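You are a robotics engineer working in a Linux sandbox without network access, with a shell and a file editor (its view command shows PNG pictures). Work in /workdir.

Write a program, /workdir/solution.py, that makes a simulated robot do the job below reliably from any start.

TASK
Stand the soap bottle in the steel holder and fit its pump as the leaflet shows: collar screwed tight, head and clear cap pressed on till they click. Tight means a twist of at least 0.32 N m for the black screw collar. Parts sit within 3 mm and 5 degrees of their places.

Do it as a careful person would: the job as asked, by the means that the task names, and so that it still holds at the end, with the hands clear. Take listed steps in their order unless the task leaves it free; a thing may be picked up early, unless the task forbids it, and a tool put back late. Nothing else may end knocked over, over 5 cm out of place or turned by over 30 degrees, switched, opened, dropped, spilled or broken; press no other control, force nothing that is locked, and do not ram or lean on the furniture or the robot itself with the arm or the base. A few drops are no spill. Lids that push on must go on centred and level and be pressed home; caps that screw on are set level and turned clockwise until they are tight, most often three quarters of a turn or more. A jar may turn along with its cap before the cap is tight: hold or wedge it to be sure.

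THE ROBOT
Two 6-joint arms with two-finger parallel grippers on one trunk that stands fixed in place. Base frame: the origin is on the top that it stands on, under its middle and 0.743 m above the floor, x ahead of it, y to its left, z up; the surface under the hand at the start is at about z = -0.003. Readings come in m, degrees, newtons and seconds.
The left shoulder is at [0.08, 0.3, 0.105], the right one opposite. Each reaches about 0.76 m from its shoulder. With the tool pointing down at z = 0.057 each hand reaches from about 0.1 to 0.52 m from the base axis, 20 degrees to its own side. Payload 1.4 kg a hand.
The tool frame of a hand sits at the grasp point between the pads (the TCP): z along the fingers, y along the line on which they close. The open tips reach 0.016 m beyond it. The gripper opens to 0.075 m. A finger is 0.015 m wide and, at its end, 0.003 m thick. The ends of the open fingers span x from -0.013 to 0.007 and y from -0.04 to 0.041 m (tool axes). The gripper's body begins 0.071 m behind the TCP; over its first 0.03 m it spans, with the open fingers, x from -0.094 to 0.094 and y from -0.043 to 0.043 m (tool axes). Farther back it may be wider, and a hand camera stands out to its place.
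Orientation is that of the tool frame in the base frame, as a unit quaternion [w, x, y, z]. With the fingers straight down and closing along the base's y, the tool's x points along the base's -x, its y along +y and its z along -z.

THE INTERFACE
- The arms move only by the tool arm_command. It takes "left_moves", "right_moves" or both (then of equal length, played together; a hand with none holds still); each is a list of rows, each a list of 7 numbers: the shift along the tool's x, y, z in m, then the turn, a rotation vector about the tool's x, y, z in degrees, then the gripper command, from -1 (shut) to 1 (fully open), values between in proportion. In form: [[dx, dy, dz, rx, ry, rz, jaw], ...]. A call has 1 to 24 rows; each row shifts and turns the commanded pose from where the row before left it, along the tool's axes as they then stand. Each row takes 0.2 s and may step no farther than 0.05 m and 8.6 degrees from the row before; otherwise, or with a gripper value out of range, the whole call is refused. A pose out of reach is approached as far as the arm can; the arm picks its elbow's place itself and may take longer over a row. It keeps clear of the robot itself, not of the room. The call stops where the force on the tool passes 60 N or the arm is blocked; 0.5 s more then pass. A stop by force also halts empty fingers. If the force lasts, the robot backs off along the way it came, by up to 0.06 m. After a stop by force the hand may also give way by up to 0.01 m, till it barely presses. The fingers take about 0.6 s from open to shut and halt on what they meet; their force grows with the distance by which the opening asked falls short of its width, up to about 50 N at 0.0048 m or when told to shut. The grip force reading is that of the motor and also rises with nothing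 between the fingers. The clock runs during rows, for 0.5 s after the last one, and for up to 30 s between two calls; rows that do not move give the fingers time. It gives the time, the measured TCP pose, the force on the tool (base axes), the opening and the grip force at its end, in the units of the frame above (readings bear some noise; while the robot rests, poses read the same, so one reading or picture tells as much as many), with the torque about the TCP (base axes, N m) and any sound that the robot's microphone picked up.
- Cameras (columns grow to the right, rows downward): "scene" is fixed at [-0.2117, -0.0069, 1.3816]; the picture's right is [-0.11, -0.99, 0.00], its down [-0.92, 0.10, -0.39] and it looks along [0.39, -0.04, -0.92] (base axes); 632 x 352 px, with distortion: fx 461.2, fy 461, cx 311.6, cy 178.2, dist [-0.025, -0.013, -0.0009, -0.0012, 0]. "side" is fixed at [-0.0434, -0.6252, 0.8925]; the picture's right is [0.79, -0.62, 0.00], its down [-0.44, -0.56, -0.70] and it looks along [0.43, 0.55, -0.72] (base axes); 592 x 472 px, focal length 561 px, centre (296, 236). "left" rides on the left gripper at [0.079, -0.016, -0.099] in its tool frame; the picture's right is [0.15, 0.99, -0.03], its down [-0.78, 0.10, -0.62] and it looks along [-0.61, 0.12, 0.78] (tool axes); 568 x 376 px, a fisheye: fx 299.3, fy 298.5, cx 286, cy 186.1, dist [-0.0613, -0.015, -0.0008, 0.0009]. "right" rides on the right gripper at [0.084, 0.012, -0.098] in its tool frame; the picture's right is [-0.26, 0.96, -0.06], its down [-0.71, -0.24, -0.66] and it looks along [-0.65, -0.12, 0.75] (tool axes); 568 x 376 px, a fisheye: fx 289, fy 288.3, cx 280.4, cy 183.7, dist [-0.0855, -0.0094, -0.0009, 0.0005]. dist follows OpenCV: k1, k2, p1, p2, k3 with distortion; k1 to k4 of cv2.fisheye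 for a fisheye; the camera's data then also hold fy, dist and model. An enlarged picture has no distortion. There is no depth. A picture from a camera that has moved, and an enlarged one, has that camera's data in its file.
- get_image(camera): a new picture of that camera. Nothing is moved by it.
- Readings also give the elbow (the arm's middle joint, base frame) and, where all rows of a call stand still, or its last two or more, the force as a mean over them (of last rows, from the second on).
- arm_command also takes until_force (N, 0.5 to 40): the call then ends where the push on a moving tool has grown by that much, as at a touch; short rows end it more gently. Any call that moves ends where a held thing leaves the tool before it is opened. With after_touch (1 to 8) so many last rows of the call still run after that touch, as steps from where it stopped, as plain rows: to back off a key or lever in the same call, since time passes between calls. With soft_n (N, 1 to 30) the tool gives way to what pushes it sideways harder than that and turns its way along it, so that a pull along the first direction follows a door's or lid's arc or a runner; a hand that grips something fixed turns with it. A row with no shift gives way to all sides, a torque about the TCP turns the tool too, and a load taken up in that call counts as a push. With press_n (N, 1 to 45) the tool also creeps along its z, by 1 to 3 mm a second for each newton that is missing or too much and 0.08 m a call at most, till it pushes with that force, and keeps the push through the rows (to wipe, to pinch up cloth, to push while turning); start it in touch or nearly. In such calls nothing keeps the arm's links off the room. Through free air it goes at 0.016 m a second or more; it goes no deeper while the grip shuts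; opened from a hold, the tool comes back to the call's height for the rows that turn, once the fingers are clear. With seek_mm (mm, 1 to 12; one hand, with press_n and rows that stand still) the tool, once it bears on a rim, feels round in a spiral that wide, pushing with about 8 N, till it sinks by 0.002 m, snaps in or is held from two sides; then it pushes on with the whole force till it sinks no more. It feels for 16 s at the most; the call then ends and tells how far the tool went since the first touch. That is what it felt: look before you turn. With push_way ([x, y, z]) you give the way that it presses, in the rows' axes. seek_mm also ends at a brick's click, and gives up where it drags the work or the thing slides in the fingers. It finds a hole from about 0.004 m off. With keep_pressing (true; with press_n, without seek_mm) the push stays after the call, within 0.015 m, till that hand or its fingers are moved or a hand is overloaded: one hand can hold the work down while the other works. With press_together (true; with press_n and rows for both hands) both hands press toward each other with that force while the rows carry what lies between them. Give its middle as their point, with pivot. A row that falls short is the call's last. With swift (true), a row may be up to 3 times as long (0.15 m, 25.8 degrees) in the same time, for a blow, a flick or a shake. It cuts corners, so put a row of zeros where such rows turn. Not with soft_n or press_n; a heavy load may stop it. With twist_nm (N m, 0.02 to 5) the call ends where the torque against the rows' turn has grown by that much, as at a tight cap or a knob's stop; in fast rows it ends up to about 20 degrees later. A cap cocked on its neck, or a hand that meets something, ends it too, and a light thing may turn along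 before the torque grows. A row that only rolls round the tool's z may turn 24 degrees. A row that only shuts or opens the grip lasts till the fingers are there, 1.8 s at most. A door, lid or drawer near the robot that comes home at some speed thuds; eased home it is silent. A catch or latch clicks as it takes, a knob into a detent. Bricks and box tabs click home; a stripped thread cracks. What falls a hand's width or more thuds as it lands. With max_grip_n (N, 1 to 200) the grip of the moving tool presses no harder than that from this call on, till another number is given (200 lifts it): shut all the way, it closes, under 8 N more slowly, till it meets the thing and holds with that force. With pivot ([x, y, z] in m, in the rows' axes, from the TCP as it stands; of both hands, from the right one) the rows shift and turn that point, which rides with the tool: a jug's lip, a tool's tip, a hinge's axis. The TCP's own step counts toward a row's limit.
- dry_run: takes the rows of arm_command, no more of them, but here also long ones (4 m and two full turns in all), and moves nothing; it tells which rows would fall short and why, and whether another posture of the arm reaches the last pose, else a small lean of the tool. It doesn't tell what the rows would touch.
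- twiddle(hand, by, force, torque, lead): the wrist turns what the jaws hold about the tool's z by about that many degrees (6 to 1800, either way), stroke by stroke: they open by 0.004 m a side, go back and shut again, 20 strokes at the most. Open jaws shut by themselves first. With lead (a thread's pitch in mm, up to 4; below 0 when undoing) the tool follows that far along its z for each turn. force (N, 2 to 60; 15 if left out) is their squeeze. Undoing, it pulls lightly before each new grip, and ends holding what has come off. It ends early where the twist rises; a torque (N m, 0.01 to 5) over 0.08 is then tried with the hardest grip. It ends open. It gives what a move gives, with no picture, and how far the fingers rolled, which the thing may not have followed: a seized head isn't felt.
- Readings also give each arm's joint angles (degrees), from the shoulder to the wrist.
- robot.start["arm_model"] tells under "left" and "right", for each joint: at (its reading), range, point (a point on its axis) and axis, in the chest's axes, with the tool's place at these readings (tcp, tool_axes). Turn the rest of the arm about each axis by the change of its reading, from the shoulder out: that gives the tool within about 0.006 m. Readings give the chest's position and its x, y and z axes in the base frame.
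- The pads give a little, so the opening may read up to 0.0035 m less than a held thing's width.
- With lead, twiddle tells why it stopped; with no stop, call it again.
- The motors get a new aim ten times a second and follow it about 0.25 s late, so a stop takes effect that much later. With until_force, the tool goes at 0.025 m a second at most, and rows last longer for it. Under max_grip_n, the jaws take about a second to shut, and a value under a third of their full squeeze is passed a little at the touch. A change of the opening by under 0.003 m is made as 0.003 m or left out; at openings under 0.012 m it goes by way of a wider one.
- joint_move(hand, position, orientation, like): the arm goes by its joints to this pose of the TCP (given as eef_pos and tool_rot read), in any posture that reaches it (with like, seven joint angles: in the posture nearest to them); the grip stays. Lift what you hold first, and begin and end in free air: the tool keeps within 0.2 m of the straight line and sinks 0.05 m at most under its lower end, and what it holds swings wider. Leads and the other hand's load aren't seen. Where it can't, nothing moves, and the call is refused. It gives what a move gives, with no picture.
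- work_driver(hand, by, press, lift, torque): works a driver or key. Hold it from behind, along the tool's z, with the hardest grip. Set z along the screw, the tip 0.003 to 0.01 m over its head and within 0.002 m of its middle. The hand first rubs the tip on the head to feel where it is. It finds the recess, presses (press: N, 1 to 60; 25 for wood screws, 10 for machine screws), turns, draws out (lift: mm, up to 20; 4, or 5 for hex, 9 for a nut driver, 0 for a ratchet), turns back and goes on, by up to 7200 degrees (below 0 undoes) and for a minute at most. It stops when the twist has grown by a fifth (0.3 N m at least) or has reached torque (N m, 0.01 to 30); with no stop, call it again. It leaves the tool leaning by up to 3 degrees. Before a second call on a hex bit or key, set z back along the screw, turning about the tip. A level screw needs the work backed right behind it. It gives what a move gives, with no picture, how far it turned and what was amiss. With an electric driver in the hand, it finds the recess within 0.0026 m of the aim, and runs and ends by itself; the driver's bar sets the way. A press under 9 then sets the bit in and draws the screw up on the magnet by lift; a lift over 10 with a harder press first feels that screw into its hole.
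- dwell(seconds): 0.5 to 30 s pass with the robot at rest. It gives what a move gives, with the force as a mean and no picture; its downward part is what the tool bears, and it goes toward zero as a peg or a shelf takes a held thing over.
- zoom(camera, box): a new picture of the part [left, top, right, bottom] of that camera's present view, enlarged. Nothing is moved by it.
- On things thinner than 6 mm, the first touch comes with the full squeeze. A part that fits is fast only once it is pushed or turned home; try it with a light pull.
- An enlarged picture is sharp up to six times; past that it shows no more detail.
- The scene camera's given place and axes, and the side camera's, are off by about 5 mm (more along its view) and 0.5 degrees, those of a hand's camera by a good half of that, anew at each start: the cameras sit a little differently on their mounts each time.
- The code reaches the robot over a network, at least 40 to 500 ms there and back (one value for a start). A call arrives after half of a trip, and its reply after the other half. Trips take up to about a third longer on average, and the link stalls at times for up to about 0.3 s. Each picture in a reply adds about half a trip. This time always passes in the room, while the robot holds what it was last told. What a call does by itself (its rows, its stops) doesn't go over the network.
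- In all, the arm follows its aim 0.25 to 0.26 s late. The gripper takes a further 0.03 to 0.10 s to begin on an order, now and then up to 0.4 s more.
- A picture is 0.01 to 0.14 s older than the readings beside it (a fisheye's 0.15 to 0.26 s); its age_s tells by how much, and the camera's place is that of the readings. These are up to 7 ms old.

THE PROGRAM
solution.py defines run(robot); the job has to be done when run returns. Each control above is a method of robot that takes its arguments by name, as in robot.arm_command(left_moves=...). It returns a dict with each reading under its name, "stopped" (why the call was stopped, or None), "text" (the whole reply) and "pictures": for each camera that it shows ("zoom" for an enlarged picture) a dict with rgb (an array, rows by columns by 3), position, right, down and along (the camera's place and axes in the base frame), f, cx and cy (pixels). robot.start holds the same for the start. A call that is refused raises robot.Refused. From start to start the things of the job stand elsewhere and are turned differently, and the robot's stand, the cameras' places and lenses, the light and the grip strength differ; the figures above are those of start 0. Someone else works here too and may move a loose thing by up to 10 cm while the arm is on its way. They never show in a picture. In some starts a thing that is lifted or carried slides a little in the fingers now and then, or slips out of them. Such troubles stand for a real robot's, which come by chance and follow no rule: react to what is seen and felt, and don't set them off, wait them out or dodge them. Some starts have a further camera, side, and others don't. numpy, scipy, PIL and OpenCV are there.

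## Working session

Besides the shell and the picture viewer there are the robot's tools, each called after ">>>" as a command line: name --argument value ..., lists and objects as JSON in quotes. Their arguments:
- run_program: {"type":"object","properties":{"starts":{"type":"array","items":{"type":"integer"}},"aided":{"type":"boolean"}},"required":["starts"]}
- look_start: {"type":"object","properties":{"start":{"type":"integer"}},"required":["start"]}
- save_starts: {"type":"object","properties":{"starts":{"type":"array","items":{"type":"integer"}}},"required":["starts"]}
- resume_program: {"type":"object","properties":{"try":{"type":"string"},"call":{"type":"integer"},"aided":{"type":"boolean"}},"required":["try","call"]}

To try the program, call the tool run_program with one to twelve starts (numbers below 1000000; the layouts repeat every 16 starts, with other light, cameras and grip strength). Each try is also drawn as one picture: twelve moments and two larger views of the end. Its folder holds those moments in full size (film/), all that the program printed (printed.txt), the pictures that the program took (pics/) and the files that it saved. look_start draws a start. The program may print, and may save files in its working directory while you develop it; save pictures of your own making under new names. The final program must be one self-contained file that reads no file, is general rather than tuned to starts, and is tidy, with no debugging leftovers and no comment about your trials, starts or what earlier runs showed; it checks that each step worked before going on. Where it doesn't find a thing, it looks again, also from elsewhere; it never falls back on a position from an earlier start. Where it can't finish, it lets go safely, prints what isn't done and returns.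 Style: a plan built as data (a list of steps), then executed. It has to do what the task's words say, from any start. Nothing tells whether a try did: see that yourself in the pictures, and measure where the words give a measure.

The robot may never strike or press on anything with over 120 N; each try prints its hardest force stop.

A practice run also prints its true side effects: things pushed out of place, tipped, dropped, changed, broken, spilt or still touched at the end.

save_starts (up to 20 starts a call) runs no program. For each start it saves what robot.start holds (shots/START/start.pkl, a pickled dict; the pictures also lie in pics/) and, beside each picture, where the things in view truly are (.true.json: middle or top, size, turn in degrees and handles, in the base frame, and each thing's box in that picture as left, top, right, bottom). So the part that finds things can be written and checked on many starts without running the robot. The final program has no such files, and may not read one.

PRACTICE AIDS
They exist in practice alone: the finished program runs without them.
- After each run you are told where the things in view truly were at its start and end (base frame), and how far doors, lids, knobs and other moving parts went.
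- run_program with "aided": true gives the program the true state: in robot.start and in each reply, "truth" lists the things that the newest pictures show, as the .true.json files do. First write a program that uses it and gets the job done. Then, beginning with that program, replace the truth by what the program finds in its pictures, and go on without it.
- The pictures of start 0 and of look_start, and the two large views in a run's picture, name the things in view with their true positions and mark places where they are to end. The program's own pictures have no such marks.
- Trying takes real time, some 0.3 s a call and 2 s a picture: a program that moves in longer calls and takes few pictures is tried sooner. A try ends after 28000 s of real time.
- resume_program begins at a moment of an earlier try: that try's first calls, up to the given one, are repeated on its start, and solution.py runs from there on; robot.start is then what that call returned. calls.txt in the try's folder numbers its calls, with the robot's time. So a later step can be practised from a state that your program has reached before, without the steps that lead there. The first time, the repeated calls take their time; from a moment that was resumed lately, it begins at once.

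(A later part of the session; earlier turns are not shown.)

```bash
cd /workdir && cat src/70_bench.py src/80_calib.py src/95_plan.py
```

```text
# ---------------------------------------------------------------- the table and ways across it

ROOMY = 0.04  # more room than this is as good as any


def gaps_to(bodies, obstacles, levels=()):
    """The room that bodies have, beyond their berths, over each level and to each obstacle."""
    points = np.vstack([apply(body.frame, body.shape.skin) for body in bodies])
    berths = np.concatenate([np.full(len(body.shape.skin), body.shape.berth) for body in bodies])
    gaps = [np.min(points[:, 2] - berths) - level for level in levels]
    for shape, frame in obstacles:
        local = apply(inv(frame), points)
        near = norm(local - shape.middle, axis=1) < shape.radius + ROOMY + berths
        gaps.append(np.min(shape.gaps(local[near]) - berths[near]) if near.any() else ROOMY)
    return np.minimum(gaps, ROOMY)


def within_limits(q):
    return np.clip(q, Chain.LOW + 3 * DEG, Chain.HIGH - 3 * DEG)


def detour(clear, start, goal):
    """Grows ways at random from two postures, mostly upward, till they meet: the stops to the goal."""
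    dice = np.random.default_rng(0)
    outs, backs = [[start]], [[goal]]
    for ways, others in ((outs, backs), (backs, outs)) * 100:
        way = ways[dice.integers(len(ways))]
        q = within_limits(way[-1] + dice.uniform(0, 0.5) * (Chain.RAISED - way[-1] + dice.normal(0, 0.6, 6)))
        if clear([way[-1], q]):
            ways.append([*way, q])
            others.sort(key=lambda other: -norm(other[-1] - q))
            if clear([q, others[-1][-1]]):
                return outs[-1][1:] + backs[-1][::-1]
    return None


class Bench:
    """The robot and all that is known about the table before it."""

    def __init__(self, robot):
        self.robot = robot
        self.arms = [Arm(robot, name) for name in ("left", "right")]
        self.cameras = {name: camera_pose(picture) for name, picture in robot.start["pictures"].items()
                        if name in ("scene", "side")}
        self.stand = Body(stand_shape([arm.chain.base for arm in self.arms]), np.eye(4))
        self.fence = Body(fence_shape(), np.eye(4))
        self.things = all_things()
        self.stack = [self.things["holder"]]  # what is put together so far, from the bottom up
        self.table, self.scale = 0.0, 1.0
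        self.leeway = 0.0  # how much of their berths the hands give up for a part that is hard to get at

    def other(self, arm):
        return self.arms[arm is self.arms[0]]

    def nearest_first(self, point):
        return sorted(self.arms, key=lambda arm: norm(arm.chain.base - point))

    def resting(self, but=()):
        """The things whose places are known and that no hand holds."""
        left_out = [*but, *(arm.load for arm in self.arms)]
        return [thing for thing in self.things.values()
                if thing.pose is not None and thing not in left_out]

    @property
    def floor(self):
        """The height to travel and look above: clear of small parts, and of whatever is missing."""
        heights = [thing.heights(np.eye(4))[1] for thing in self.things.values()
                   if thing.pose is None and thing.name != "leaflet"]
        return self.table + max([0.045, *heights])

    def ground(self, point):
        """The point of the table or of a board that lies under a point."""
        boards = [thing for thing in self.resting() if thing.name in ("rack", "board")]
        low = np.array([*point[:2], self.table + 2 * MM])
        raised = any(board.shape.gaps(apply(inv(board.body().frame), [low]))[0] < 0 for board in boards)
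        return np.array([*point[:2], self.table + raised * 7.6 * MM * self.scale])

    def obstacles(self, arm, but=()):
        other = self.other(arm)
        held = [other.load.body(other.tool @ other.hold)] if other.load else []
        return [*(thing.body() for thing in self.resting(but)), self.stand, self.fence,
                *other.bodies(other.q, other.opening), *held]

    def halo(self):
        """More room round the leaflet, which stands where the outstretched arms are least exact."""
        return [thing.body(thing.pose @ shift(side * 0.035, -0.03, 0.02))
                for thing in self.resting() if thing.name == "leaflet" for side in (-1, 1)]

    def rooms(self, arm, q, obstacles, opening=None, laden=False):
        """An arm's room in a posture, with its load if laden: over the floor, over the table,
        to each obstacle and to itself."""
        upper, *bodies = arm.bodies(q, arm.opening if opening is None else opening)
        tool = bodies[2].frame
        if laden and arm.load:
            bodies.append(arm.load.body(tool @ arm.hold))
        camera = apply(tool @ arm.mount, [[0, 0, -0.02]])
        own = min(link.shape.gaps(apply(inv(link.frame), camera))[0] for link in (upper, bodies[0]))
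        ahead = (place(tool @ inv(Chain.TOOL)) - arm.chain.base) @ axis(turn_z(q[0]), 0)
        return np.r_[gaps_to(bodies, obstacles, (self.floor, self.table)), gaps_to(bodies[2:], [upper]),
                     own - 0.03, ahead - 0.02]

    def room(self, arm, q, obstacles, opening=None, laden=False):
        """The least of these, the floor aside."""
        return self.rooms(arm, q, obstacles, opening, laden)[1:].min()

    def route(self, arm, goal, winding=False):
        """Postures to pass on the way to a goal: the lowest way that keeps clear.

        What is close at one of its ends may be close near that end.
        """
        obstacles = self.obstacles(arm) + self.halo()
        ends = [(q, self.rooms(arm, q, obstacles, laden=True)) for q in (arm.q, goal)]

        def tilt(q):
            return angle_between(axis(arm.tool_at(q) @ arm.hold), UP)

        def passable(q, wanted):
            if arm.load and arm.load.name == "bottle" and tilt(q) > max(tilt(arm.q), tilt(goal)) + 18 * DEG:
                return False
            eased = [rooms - 2 * MM + (4 * wanted - np.minimum(rooms, 0)) * norm(q - end) for end, rooms in ends]
            return np.all(self.rooms(arm, q, obstacles, laden=True) > np.minimum(wanted, np.minimum(*eased)))

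        def clear(stops, wanted=0.008):
            return all(passable(q, wanted) for start, end in zip(stops, stops[1:])
                       for q in arm.spaced(start, end, 0.5)[::-1])
        lifts = [(0, 0), (6, 0), (12, 0), (20, 0), (8, 12), (30, 0), (15, 20), (25, 30), (45, 15)]
        for wanted, (up, back) in itertools.product((0.035, 0.02, 0.008), lifts):
            lift = np.array([0, -back, -up, up + back, 0, 0]) * DEG
            stops = [*(within_limits(q + lift) for q, _ in ends if up), goal]
            if clear([arm.q, *stops], wanted):
                return stops
        if winding:
            return detour(functools.partial(clear, wanted=0.02), arm.q, goal) or detour(clear, arm.q, goal)
        return None

    def draw_up(self, arm):
        """Lifts a hand a little, unless that brings it closer to something; False if it doesn't."""
        obstacles, q = self.obstacles(arm), arm.joints(arm.above(arm.tool, 0.025))
        wanted = min(self.room(arm, arm.q, obstacles, laden=True) - 3 * MM, 0.01)
        if q is None or self.room(arm, q, obstacles, laden=True) < wanted:
            return False
        arm.rise(0.025)
        return True

    def travel(self, arm, goal):
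        """Takes an arm to a posture through free air."""
        for _ in range(4):
            stops = self.route(arm, goal, winding=True)
            if stops or not self.draw_up(arm):
                break
        if stops is None:
            raise Setback(f"there is no clear way for the {arm.name} arm")
        for stop in stops:
            arm.follow(arm.spaced(arm.q, stop, 0.5 if arm.load else 1.0))

    def park(self, *arms):
        """Raises arms and turns them to their own sides, one that has a free way there first."""
        away = [arm for arm in arms if np.abs(arm.parked - arm.q).max() > 2 * DEG]
        for winding in (True, False) * (len(away) > 1):
            away.sort(key=lambda arm: self.route(arm, arm.parked, winding) is None)
        for arm in away:
            self.travel(arm, arm.parked)
        for arm in arms:
            arm.drift = np.eye(4)

    def look_from(self, arm, point, distances, cost, avoid=()):
        """Aims a hand's camera at a point, along the free line of sight whose cost is least.

        It takes the first of the distances that it can; False if there is none.
        """
        lens, options = place(arm.mount), []
        arm.grip(arm.WIDEST)
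        sight = unit([0.02, 0, 0.016] - lens)
        for swing, lean, roll in itertools.product(range(-120, 121, 15), range(0, 76, 15), range(-90, 91, 45)):
            tool = hand_pose((0, 0, 0), arm.bearing(point) + swing * DEG, lean * DEG, roll * DEG)
            q = arm.joints(at(point - apply(tool, lens + distances[0] * sight), tool), 3 * DEG)
            if q is not None:
                options.append((cost(apply(tool, sight)) + 0.12 * norm(q[4:]) + 0.05 * norm(q - arm.q), q))
        obstacles, halo = self.obstacles(arm) + list(avoid), self.halo()
        for _, q in sorted(options, key=lambda option: option[0]):
            eye = place(arm.tool_at(q) @ arm.mount)
            near = point + 0.045 * unit(eye - point)
            if (self.rooms(arm, q, obstacles + halo).min() > 0.018
                    and not any(shape.hides(apply(inv(frame), [near]), apply(inv(frame), eye), 6 * MM)[0]
                                for shape, frame in obstacles) and self.route(arm, q)):
                self.travel(arm, q)
                return True
        return len(distances) > 1 and self.look_from(arm, point, distances[1:], cost, avoid)

    def view(self, arm, point, radius, subjects):
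        """A hand's view of some things; all else that is known may hide them."""
        view = arm.view(point, radius)
        other = self.other(arm)
        view.fixtures = [(thing.body(), 1.5 * MM) for thing in self.resting(subjects)
                         if thing.name not in ("board", "leaflet")]
        view.fixtures += [(body, 1.5 * MM) for body in other.bodies(other.q, other.opening)[3:]]
        if arm.load and arm.load not in subjects:
            view.riders.append((arm.load.body(inv(arm.mount) @ arm.hold), 2 * MM))
        return view


def slanted(facing, descent):
    """A cost for lines of sight: how far they are off the one with that heading and descent."""
    return functools.partial(angle_between, axis(turn_z(facing) @ turn_y(descent), 0))
# ---------------------------------------------------------------- measuring the arms by their cameras

def doubts(distance, angle):
    """Spreads for the six steps of a pose, from mm and degrees."""
    return [distance * MM] * 3 + [angle * DEG] * 3


def resect(view, bodies, point, distance, angle):
    """Corrects a view's camera, about a point, till it sees bodies where they are: a Match."""
    start = np.r_[-slide(view, bodies, point, 3 * distance * MM), 0, 0, 0]
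    reaches = [4 + 5 * angle] * 3 + [4 + 2 * angle] * 2 + [5, 4, 3, 2]
    return fit([view], lambda values: ([about(point, from_steps(values)) @ view.pose], bodies),
               doubts(distance, angle), reaches, start)


def find_mount(arm, views):
    """Finds where a hand's camera sits, from views that show its wide open fingers."""
    found = []
    for view in views:
        view.pose, view.riders = arm.mount, []
        fingers = both_fingers(finger_edges(), np.eye(4), arm.opening)
        found.append(resect(view, fingers, np.zeros(3), 3.5, 0.3).values)
    arm.mount = from_steps(np.median(found, axis=0)) @ arm.mount


def calibrate(bench):
    """Looks at holder and boards from several sides and works out the joints' offsets, the
    table's height and the parts' size."""
    survey(bench)
    marks = [bench.things[name] for name in LANDMARKS]
    shots = []
    for arm in bench.arms:
        near, far = sorted(marks[1:], key=lambda mark: norm(place(mark.pose) - arm.chain.base))
        fingers = []
        bench.park(bench.other(arm))
        for mark, swing, descent, distance in (
                (near, -50, 50, 0.25), (near, 50, 50, 0.3), (marks[0], 60, 45, 0.24), (far, 0, 30, 0.34),
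                (marks[0], 0, 25, 0.36), (marks[0], 0, 50, 0.22), (marks[0], -60, 45, 0.27)):
            point = apply(mark.pose, [0, 0, 0.03])
            sight = slanted(arm.bearing(point) + swing * DEG, descent * DEG)
            if bench.look_from(arm, point, (distance, distance + 0.07), sight):
                shots.append((arm, arm.q, bench.view(arm, point, 0.13, marks), point))
                if len(fingers) < 3:
                    fingers.append(arm.view(apply(arm.tool, [0, 0, -0.015]), 0.065))
        if len(fingers) < 3:
            raise Setback(f"the {arm.name} hand gets too few views of holder and boards")
        find_mount(arm, fingers)
    bench.park(*bench.arms)
    overview = plan_view(bench.robot, "scene", bench.cameras["scene"])
    overview.fixtures = [(thing.body(), 1.5 * MM) for thing in bench.resting(marks)]
    correction = adjust(bench, marks, shots, overview)
    bench.cameras["scene"] = correction @ bench.cameras["scene"]
    for thing in bench.resting(marks):
        pose = correction @ thing.pose
        ray = thing.middle(pose) - place(bench.cameras["scene"])
        if thing.name == "pump" and thing.tilt < 45 * DEG:
            sink = pose[2, 3] - bench.table - POST[2] * MM * bench.scale
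        else:
            sink = thing.heights(pose)[0] - bench.ground(thing.middle(pose))[2]
        thing.pose = shift(*-ray * sink / ray[2]) @ pose
    for name in GRIPS:
        bench.things[name].size = scaled(bench.scale)


def adjust(bench, marks, shots, overview):
    """Fits joint offsets, table height, size and landmarks to all shots at once.

    Gives the correction for the camera of the overview.
    """
    flat = [at([*place(mark.pose)[:2], 0], turn_z(heading(axis(mark.pose, 0)))) for mark in marks]
    spreads = [[1.5 * DEG] * 12, [0.01, 0.025, 0.025, 0.025], [0.012, 0.012, 2 * DEG] * len(marks),
               doubts(8, 0.5), doubts(1.2, 0.25) * len(shots)]
    cuts = np.cumsum([len(spread) for spread in spreads])[:-1]

    def arrange(values):
        offsets, (table, grown, *sides), moves, scene, errors = np.split(values, cuts)
        bench.table, bench.scale = table, 1 + grown
        for arm, offset in zip(bench.arms, offsets.reshape(2, 6)):
            arm.offset = offset
        for mark, pose, (x, y, yaw) in zip(marks, flat, moves.reshape(-1, 3)):
            mark.pose = shift(x, y, table) @ pose @ turn_z(yaw)
            mark.size = np.diag([*np.add(sides, 1), 1, 1]) if mark.name == "board" else scaled(1 + grown)
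        cameras = [about(point, from_steps(error)) @ arm.tool_at(q) @ arm.mount
                   for (arm, q, _, point), error in zip(shots, errors.reshape(-1, 6))]
        return [*cameras, overview.pose @ from_steps(scene)], [mark.body() for mark in marks]
    start = [np.zeros(cuts[-1])]
    bodies = [mark.body(pose) for mark, pose in zip(marks, flat)]
    for arm, q, view, point in shots:
        view.pose = arm.chain.tool(q) @ arm.mount
        start.append(resect(view, bodies, point, 15, 3).values)
    match = fit([view for _, _, view, _ in shots] + [overview], arrange, np.concatenate(spreads),
                (12, 8, 6, 4, 3, 2), np.concatenate(start))
    cameras, _ = arrange(match.values)
    for mark, scores in zip(marks, np.sort(match.scores[:-1].T)):
        if scores[-2] < 0.42:
            mark.not_at.append(place(mark.pose))
            mark.pose = None
            raise Setback(f"the {mark.name} isn't where it seemed to be")
    return cameras[-1] @ inv(overview.pose)
# ---------------------------------------------------------------- the plan

def raise_hands(bench):
    """Lifts both hands straight up, clear of whatever stands beside them."""
    for arm, height in itertools.product(bench.arms, (0.15, 0.21)):
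        if arm.tool[2, 3] < height - 0.01:
            arm.rise(height - arm.tool[2, 3])


Step = namedtuple("Step", "aim action parts")
PLAN = [
    Step("raise the hands", raise_hands, []),
    Step("find the things on the table", survey, []),
    Step("measure the arms by their cameras", calibrate, []),
    Step("find the clear cap", locate, ["cap"]),
    Step("find the head", locate, ["head"]),
    Step("find the collar", locate, ["collar"]),
    Step("stand the bottle in the holder", set_on, ["bottle"]),
    Step("put the pump into the bottle", set_on, ["pump"]),
    Step("set the collar on the neck", set_on, ["collar"]),
    Step("screw the collar tight", screw_tight, ["collar"]),
    Step("see how the holder stands now", locate_stack, []),
    Step("set the head on the pump", set_on, ["head"]),
    Step("press the head till it clicks", press_on, ["head"]),
    Step("set the clear cap on the collar", set_on, ["cap"]),
    Step("press the clear cap till it clicks", press_on, ["cap"]),
]
TRIES = 6


def carry_out(bench, step):
    """Tries a step till it has worked; after each setback the hands are freed. False if it never does."""
    troubles = Setback, bench.robot.Refused, np.linalg.LinAlgError, cv2.error
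    for attempt in range(TRIES):
        try:
            if attempt:
                stand_down(bench)
                if step.parts:
                    locate_stack(bench)
            step.action(bench, *(bench.things[name] for name in step.parts))
            return True
        except troubles as trouble:
            print(f"Setback in the step '{step.aim}': {trouble}.")
    with contextlib.suppress(*troubles):
        stand_down(bench)
    return False


def run(robot):
    bench = Bench(robot)
    for number, step in enumerate(PLAN):
        if not carry_out(bench, step):
            print("Not done: " + "; ".join(step.aim for step in PLAN[number:]) + ".")
            return
    print("The bottle stands in its holder with pump, collar, head and cap fitted.")
```

```bash
cd /workdir && cat src/85_grasp.py src/82_inspect.py
```

```text
# ---------------------------------------------------------------- taking parts and putting them down

PADS = np.array([1, 0, 8]) * MM  # the middle of the pads' ends, in the tool's frame
CLEARANCE = 16 * MM  # how much wider than a part the fingers open
LEANS = np.arange(-30, 52, 3) * DEG
NO_WAY = np.inf, None
SETTLES = 23 * DEG  # a part that is let go no farther than this from a rest falls into it


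def pads_at(point, facing, lean):
    return hand_pose(point, facing, lean) @ shift(*-PADS)


def width_of(part):
    return part.grip.width * MM * part.size[0, 0]


def choices(bench, arm, options, lift, opening, but=(), margin=4 * DEG, push=0):
    """The (cost, tool) options that the arm can come down to, easiest first.

    Awkward postures, tight places and lack of strength for a push add to the cost.
    """
    obstacles, queue = bench.obstacles(arm, but), []
    for number, (cost, tool) in enumerate(options):
        postures = (arm.joints(shift(z=up) @ tool, margin) for up in (lift, lift / 2, 0.01, 0))
        postures = list(itertools.takewhile(lambda q: q is not None, postures))
        if len(postures) == 4:
            cost += abs(angle_between(axis(tool), -UP) - 12 * DEG) + 0.3 * norm(postures[-1][4:])
            if push > 10:
                cost += 8 * max(1 - arm.strength(postures[-1], apply(tool, PADS)) / (1.25 * push), 0)
            heapq.heappush(queue, (cost, number, tool, postures))
    while queue:
        cost, number, tool, postures = heapq.heappop(queue)
        if not postures:
            yield cost, tool
        elif (least := bench.room(arm, postures.pop(), obstacles, opening)) > -bench.leeway:
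            room = min(least + 8 * MM, *(bench.room(arm, q, obstacles, opening) for q in postures))
            if room > MM - bench.leeway:
                heapq.heappush(queue, (cost + 150 * max(0.009 - room, 0), number, tool, []))


def grasps(part):
    """Tool poses at which a part can be taken as it rests; the fingers close across its axis."""
    along = axis(part.pose)
    if abs(along[2]) > 0.7:
        frame = part.pose if along[2] > 0 else part.pose @ turn_x(math.pi)
        sides, leans = part.grip.standing, LEANS[::2]
    else:
        frame, sides, leans = turn_z(heading(along)), part.grip.lying, LEANS
    floor = part.heights()[0] + 2.5 * MM
    for height, side, lean in itertools.product(part.grip.heights, sides, leans):
        tool = at(part.on_axis(height), frame) @ pads_at((0, 0, 0), side * DEG, lean)
        tips = apply(tool, block((-5, 7), (0,), (16,)) * MM)[:, 2].min()
        yield 0.01 * height, shift(z=max(floor - tips, 0)) @ tool


def seat_pose(bench, part, height, spin):
    """The pose of a part on the axis of its base, turned by a spin against the bottle."""
    bottle = bench.stack[:2][-1]
    return at(bench.things[part.seat.base].on_axis(height), turn_z(heading(axis(bottle.pose, 0)) + spin))


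def ways_to_seat(bench, arm, part, hold, margin=4 * DEG):
    """Tool poses at which a part, held so, rests in its seat."""
    seat = part.seat
    tools = (seat_pose(bench, part, seat.rest, spin * DEG) @ inv(hold) for spin in range(0, 360, seat.period))
    options = [(0, tool) for tool in tools if angle_between(axis(tool), -UP) < seat.lean * DEG - margin]
    lift = (seat.stops[0] - seat.rest) * MM * bench.scale
    return choices(bench, arm, options, lift, width_of(part) + CLEARANCE, [part], margin, seat.push)


def free_spots(bench, arm, part):
    """The roomiest level places within easy reach."""
    things = [thing.body() for thing in bench.resting([part]) if thing.name != "board"] + [bench.stand]
    found = []
    for swing, reach in itertools.product(range(-40, 41, 10), np.arange(0.18, 0.37, 0.03)):
        spot = bench.ground(arm.chain.base + reach * axis(turn_z(swing * DEG), 0))
        if all(bench.ground(spot + beside)[2] == spot[2] for beside in ring(part.shape.radius + 0.012, 0, 8)):
            room = min(shape.gaps(apply(inv(frame), [spot + 0.01 * UP]))[0] for shape, frame in things)
            found.append((min(room, 0.12) - 0.15 * norm(spot - part.middle()), spot))
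    return [spot for _, spot in best_first(found)[:5]]


def ways_to_rest(bench, arm, part, hold, tilt, spots):
    """Tool poses at which a part, held so, touches the ground and settles with about that tilt.

    One that is left lying is laid across the arm's reach, where the hand can lean the most.
    """
    options = []
    for lean in LEANS:
        off = abs(angle_between(axis(hand_pose(UP, 0, lean) @ hold), UP) - tilt)
        for spot, swing in itertools.product(spots if off < SETTLES else (), range(-105, 106, 15)):
            tool = hand_pose(spot, arm.bearing(spot) + swing * DEG, lean)
            foot = np.r_[part.middle(tool @ hold)[:2], part.heights(tool @ hold)[0]]
            lengthwise = abs(axis(tool @ hold) @ unit(spot - arm.chain.base))
            options.append((5 * off + 4 * math.sin(tilt) * lengthwise, shift(*spot - foot) @ tool))
    return choices(bench, arm, options, 0.04, width_of(part) + CLEARANCE, [part])


def best_grasp(bench, arm, part, tilt):
    """The easiest tool pose on a part from which an arm can seat it or, with a tilt given, rest it so."""
    options = [(cost, tool) for cost, tool in grasps(part) if arm.joints(tool) is not None]
    if tilt is not None:
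        spots = free_spots(bench, arm, part)
        options = [(5 * min(abs(angle_between(axis(hand_pose(UP, 0, lean) @ inv(tool) @ part.pose), UP) - tilt)
                            for lean in LEANS[1:-1:2]), tool) for _, tool in options]
    least, best = np.inf, None
    for cost, tool in choices(bench, arm, options, part.grip.lift * MM, width_of(part) + CLEARANCE, [part]):
        if cost > least or tilt is not None and best is not None:
            break
        hold = inv(tool) @ part.pose
        ways = (ways_to_seat(bench, arm, part, hold) if tilt is None
                else ways_to_rest(bench, arm, part, hold, tilt, spots))
        cost += 2 * next(ways, NO_WAY)[0]
        if cost < least:
            least, best = cost, tool
    return best


def next_tilts(part):
    """What a grasp may serve for, best first: to seat a part (None), to rest it a quarter turn
    nearer to upright, or just to move it."""
    quarters = round(part.tilt / (90 * DEG))
    return [None, *(90 * DEG * np.arange(max(quarters - 1, 0), quarters + 1))]


def plan_grasp(bench, part):
    """An arm, its tool pose on the part, and the tilt with which to rest the part first, if any."""
    for bench.leeway, part.grip, tilt, arm in itertools.product(
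            (0, 5 * MM), GRIPS[part.name], next_tilts(part), bench.nearest_first(part.middle())):
        if any(arm.joints(tool) is not None for _, tool in grasps(part)):
            bench.park(bench.other(arm))
            tool = best_grasp(bench, arm, part, tilt)
            if tool is not None:
                return arm, tool, tilt
    raise Setback(f"no hand can take the {part.name} where it is")


def plan_rest(bench, arm, part, tilt):
    """The tool pose at which to rest a held part with a tilt, if it can be so that the next grasp gets on."""
    tried = []
    for _, tool in ways_to_rest(bench, arm, part, arm.hold, tilt, free_spots(bench, arm, part)):
        if all(norm(to_steps(inv(tool) @ other) / doubts(40, 25)) > 1 for other in tried):
            pose = tool @ arm.hold
            along = math.cos(tilt) * UP + math.sin(tilt) * unit(axis(pose) * [1, 1, 0])
            settled = about(part.middle(pose), align(axis(pose), along)) @ pose
            part.pose = shift(z=part.heights(pose)[0] - part.heights(settled)[0]) @ settled
            if any(best_grasp(bench, arm, part, then) is not None for then in next_tilts(part)[:-1]):
                return tool
            tried.append(tool)
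        if len(tried) > 20:
            break
    if not tried:
        raise Setback(f"there is no place to stand the {part.name} up")
    return tried[0]


def pick(bench, arm, part, tool):
    """Comes down on a part, following it by eye, grips it and lifts it."""
    grip, width = part.grip, width_of(part)
    heights = [0.04] * int(part.heights()[1] - tool[2, 3] > 0.02) + [0.02, 0, 0]
    bench.travel(arm, arm.needed(arm.above(tool, heights[0] + 0.025)))
    arm.grip(width + CLEARANCE)
    for height in heights:
        before = part.pose
        measure(bench, [arm], part, 0.05)
        tool = part.pose @ inv(before) @ tool
        if norm(place(tool) + height * UP - place(arm.tool)) > 4 * MM:
            arm.line(shift(z=height) @ tool)
    arm.settle(tool, PADS, MM, 5)
    arm.grip(width - grip.squeeze * MM, grip.force)
    if not width - 5 * MM < arm.opening < width + 6 * MM:
        raise Setback(f"the fingers did not close on the {part.name}")
    arm.load, arm.hold, arm.source = part, inv(arm.tool) @ part.pose, part.pose
    arm.rise(grip.lift * MM)
    measure(bench, [arm], part, 4)


def let_go(arm, lift):
    arm.relax()
    arm.grip(max(arm.opening, width_of(arm.load)) + CLEARANCE)
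    arm.load.pose, arm.load = arm.tool @ arm.hold, None
    arm.rise(lift)


def put_down(bench, arm, tool, lift):
    bench.travel(arm, arm.needed(shift(z=lift) @ tool))
    arm.line(shift(z=-3 * MM) @ tool, 4 * MM, free=False)
    let_go(arm, 0.04)


def fetch(bench, part):
    """Takes a located part so that it can be seated, standing it up first if need be: the arm."""
    for _ in range(5):
        arm, tool, tilt = plan_grasp(bench, part)
        pick(bench, arm, part, tool)
        if tilt is None:
            return arm
        put_down(bench, arm, plan_rest(bench, arm, part, tilt), 0.04)
        locate(bench, part)
    raise Setback(f"the {part.name} won't stand up")


def still_holds(arm):
    """Feels whether a hand's load is still between its fingers."""
    width, kept = width_of(arm.load), arm.width
    arm.grip(min(kept, width - 12 * MM), arm.load.grip.force)
    there = arm.opening > width - 8 * MM
    arm.grip(kept, arm.load.grip.force)
    return there


def put_back(bench, arm):
    """Puts a hand's load where it was taken from, or else on any free spot."""
    part = arm.load
    lift, spots = part.grip.lift * MM, free_spots(bench, arm, part)
    ways = [choices(bench, arm, [(0, arm.source @ inv(arm.hold))], lift, width_of(part), [part], DEG)]
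    ways += [ways_to_rest(bench, arm, part, arm.hold, tilt * DEG, spots) for tilt in (0, 90, 180)]
    for height, options in zip((lift, 0.04, 0.04, 0.04), ways):
        for _, tool in options:
            return put_down(bench, arm, tool, height)
    raise Setback(f"there is no place to put the {part.name} down")


def stand_down(bench):
    """After a setback: frees both hands, puts down what they hold and parks them."""
    for arm in bench.arms:
        arm.relax()
        if arm.load and not still_holds(arm):
            part, arm.load = arm.load, None
            seat = seat_pose(bench, part, part.seat.rest, 0)
            part.pose = seat if norm(place(seat - arm.tool @ arm.hold)[:2]) < 0.02 else None
        if not arm.load and arm.opening > arm.width + 3 * MM:
            arm.grip(arm.opening + CLEARANCE)
    for arm in sorted(bench.arms, key=lambda arm: -arm.tool[2, 3]):
        with contextlib.suppress(Setback):
            for _ in range(6):
                if bench.room(arm, arm.q, bench.obstacles(arm), laden=True) < 0.012:
                    arm.rise(0.025)
    for arm in bench.arms:
        if arm.load:
            bench.park(bench.other(arm))
            put_back(bench, arm)
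    bench.park(*bench.arms)
# ---------------------------------------------------------------- close looks

def lay(views, cameras, part, pose, spread, others=()):
    """Fits a part, and other things that stay about put, to several views at once.

    Gives the Match and the poses of the cameras, of the part and of the others.
    """
    middle = part.middle(pose)
    starts = ([(middle, camera, doubts(1.0 if len(views) > 1 or others else 0.05, 0.2)) for camera in cameras]
              + [(middle, pose, spread)]
              + [(other.middle(), other.pose, [*doubts(0.4, 0.01)[:5], 2 * DEG]) for other in others])

    def poses(values):
        return [about(point, from_steps(steps)) @ start
                for (point, start, _), steps in zip(starts, values.reshape(-1, 6))]

    def arrange(values):
        found = poses(values)
        return found[:len(views)], list(map(Thing.body, (part, *others), found[len(views):]))
    match = fit(views, arrange, np.ravel([start[2] for start in starts]), (14, 12, 10, 8, 6, 5, 4, 3, 2))
    return match, poses(match.values)


def correct(view, things, point):
    """Sets a view's camera right by known things, if they show well enough: the correction."""
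    match = resect(view, list(map(Thing.body, things)), point, 3, 0.4)
    correction = about(point, from_steps(match.values * (match.score > 0.35)))
    view.pose = correction @ view.pose
    return correction


def crossing(views, points):
    """The point nearest to each view's line of sight through its point."""
    across = [np.eye(3) - 0.999 * np.outer(ray, ray)
              for ray in unit(np.array(points) - [place(view.pose) for view in views])]
    return np.linalg.solve(sum(across), sum(map(np.dot, across, points)))


def lid_sign(view, cap, pose):
    """How clearly a view shows the inner rim of the cap's closed end where a pose puts it."""
    frame = cap.body(pose).frame
    eye, signs = apply(inv(frame), place(view.pose)), [0.0]
    for height in np.arange(46, 48.1, 0.5):
        rim = ring(16.35, height, 96) * MM
        rim = rim[rim[:, :2] @ unit(eye[:2]) * np.sign(rim[0, 2] - eye[2]) > 3 * MM]
        pixels, normals = edge_pixels(view.lens, inv(view.pose) @ frame, rim, np.cross(UP, rim))
        outside, inside = sample(view.smooth, [pixels + 2 * normals, pixels - 2 * normals])
        signs.append(norm(np.median(outside - inside, axis=0)))
    return max(signs)


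def best_spin(views, cameras, part, pose):
    """A part's pose, spun about its axis to where the views bear it out best."""
    def support(spun):
        return fit(views, lambda _: (cameras, [part.body(spun)]), [], ()).support
    return max((pose @ turn_z(spin * DEG) for spin in np.arange(0, 360, 2.5)), key=support)


def recognise(views, part, point):
    """How a part rests near a point: the Match, its pose, and whether that is beyond doubt."""
    def fitted(cameras, pose):
        match, (*cameras, pose) = lay(views, cameras, part, pose, doubts(3, 8))
        return match.support, match, cameras, pose

    def both_ways(pose):
        return pose, about(part.middle(pose), turn(math.pi * axis(pose, 0))) @ pose
    poses = [at(point - part.middle(rest), rest) for rest in part.fine_rests + part.rare_rests]
    guesses, found = [], []
    for results in zip(*(sweep(view, part, poses, 0.022, 60, by_colour=0) for view in views)):
        scores, slid = zip(*results)
        middles = list(map(part.middle, slid))
        guesses.append((sum(scores), shift(*crossing(views, middles) - middles[0]) @ slid[0]))
    for _, pose in best_first(guesses):
        if len(found) < 8 and sum(axis(pose) @ axis(other) > 0.9 for *_, other in found) < 3:
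            found.append(fitted([view.pose for view in views], pose))
    *_, cameras, pose = best_first(found)[0]
    found += [fitted(cameras, best_spin(views, cameras, part, way)) for way in both_ways(pose)]
    support, match, _, pose = best_first(found)[0]
    if not part.shape.opaque:
        (more, pose), (less, _) = best_first((sum(lid_sign(view, part, way) for view in views), way)
                                             for way in both_ways(pose))
        return match, pose, more > 1.8 * less + 0.015
    return match, pose, all(support > 20 + rival for rival, *_, other in found if axis(pose) @ axis(other) < 0.9)


def close_view(bench, part, point, earlier):
    """A hand's view of a point from another side than earlier views, set right by the landmarks."""
    def cost(sight):
        apart = [angle_between(sight, point - place(view.pose)) for view in earlier]
        return abs(angle_between(sight, -UP) - 45 * DEG) - min([55 * DEG, *apart])
    marks = [bench.things[name] for name in LANDMARKS if name != part.name]
    for arm in bench.nearest_first(point):
        bench.park(bench.other(arm))
        if bench.look_from(arm, point, part.shape.radius + np.array([0.19, 0.22, 0.27]), cost):
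            correction = correct(bench.view(arm, point, 0.12, marks), marks, point)
            view = bench.view(arm, point, part.shape.radius + 0.022, [part])
            view.pose = correction @ view.pose
            return view
    return None


def inspect(bench, part):
    """Looks at a part from nearby till it is clear how it rests; False if it isn't there."""
    views, point, seen = [], part.middle(), False
    while len(views) < 4 and (view := close_view(bench, part, point, views)):
        views.append(view)
        if len(views) > 1:
            match, pose, sure = recognise(views[-3:], part, point)
            seen = match.scores[-1].max() > 0.3 and match.score > 0.38
            if seen:
                point = part.middle(pose)
                sunk = bench.ground(point)[2] - part.heights(pose)[0]
                part.pose = shift(z=sunk * (0 < sunk < 4 * MM)) @ pose
                if sure:
                    return True
            elif match.scores.max() < 0.38 or len(views) > 2:
                return False
    return seen and match.score > 0.45


def locate(bench, part):
    """Finds a part where it was last seen, or else wherever a camera shows it now."""
    if part.pose is not None and inspect(bench, part):
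        return
    part.pose = None
    for view in outlooks(bench):
        for part.pose in itertools.islice(sightings(bench, view, part), 3):
            if inspect(bench, part):
                return
        part.pose = None
    raise Setback(f"the {part.name} is nowhere to be seen")


def locate_stack(bench):
    """Finds the holder anew, with all that stands in it."""
    holder, things = bench.stack[0], bench.things
    whole = Thing(holder.name, joined([thing.body() for thing in bench.stack]), holder.colour,
                  holder.rough_rests, holder.fine_rests)
    whole.pose, whole.size = holder.pose, holder.size
    bench.things = {thing.name: thing for thing in (*things.values(), whole) if thing not in bench.stack}
    try:
        locate(bench, whole)
    finally:
        bench.things = things
    turned = turn_z(wrap(heading(axis(inv(holder.pose) @ whole.pose, 0)), 90 * DEG))
    moved = shift(*(whole.middle() - whole.middle(holder.pose))[:2]) @ about(place(holder.pose), turned)
    for thing in bench.stack:
        thing.pose = moved @ thing.pose


def measure(bench, arms, part, tilt, stack=()):
    """Measures a part that is in or under the first of the hands, with the stack if it is over it."""
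    arm, subjects = arms[0], [part, *stack]
    if arm.load is part:
        part.pose = arm.tool @ arm.hold
    point = (part.middle() + stack[-1].top) / 2 if stack else part.middle()
    radius = norm(part.middle() - point) + min(part.shape.radius, 0.05) + 0.016
    views = [bench.view(viewer, point, radius, subjects) for viewer in arms]
    starts = [([view.pose for view in views], part.pose)]
    if stack:
        for view in views:
            correct(view, stack, point)
        starts.append(([view.pose for view in views],
                       views[0].pose @ inv(arm.mount) @ arm.hold if arm.load is part else part.pose))
    cameras, pose = starts[-1]
    middle = part.middle(pose)
    slid = crossing(views, [middle + slide(view, [part.body(pose)], middle, 0.012) for view in views])
    starts.append((cameras, shift(*slid - middle) @ pose))
    match, poses = max((lay(views, cameras, part, pose, [*doubts(3, tilt)[:5], 4 * DEG], stack)
                        for cameras, pose in starts), key=lambda result: result[0].support)
    seen = match.scores.max(axis=0)
    if seen[0] < 0.3 or stack and seen[1:].max() < 0.35:
        raise Setback(f"the {part.name if seen[0] < 0.3 else stack[-1].name} isn't seen where it should be")
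    for viewer, camera in zip(arms, poses if stack else ()):
        viewer.drift = camera @ inv(viewer.tool @ viewer.mount) @ viewer.drift
    for thing, pose in zip(subjects, poses[len(arms):]):
        thing.pose = pose
    if arm.load is part:
        arm.hold = inv(arm.tool) @ part.pose
```

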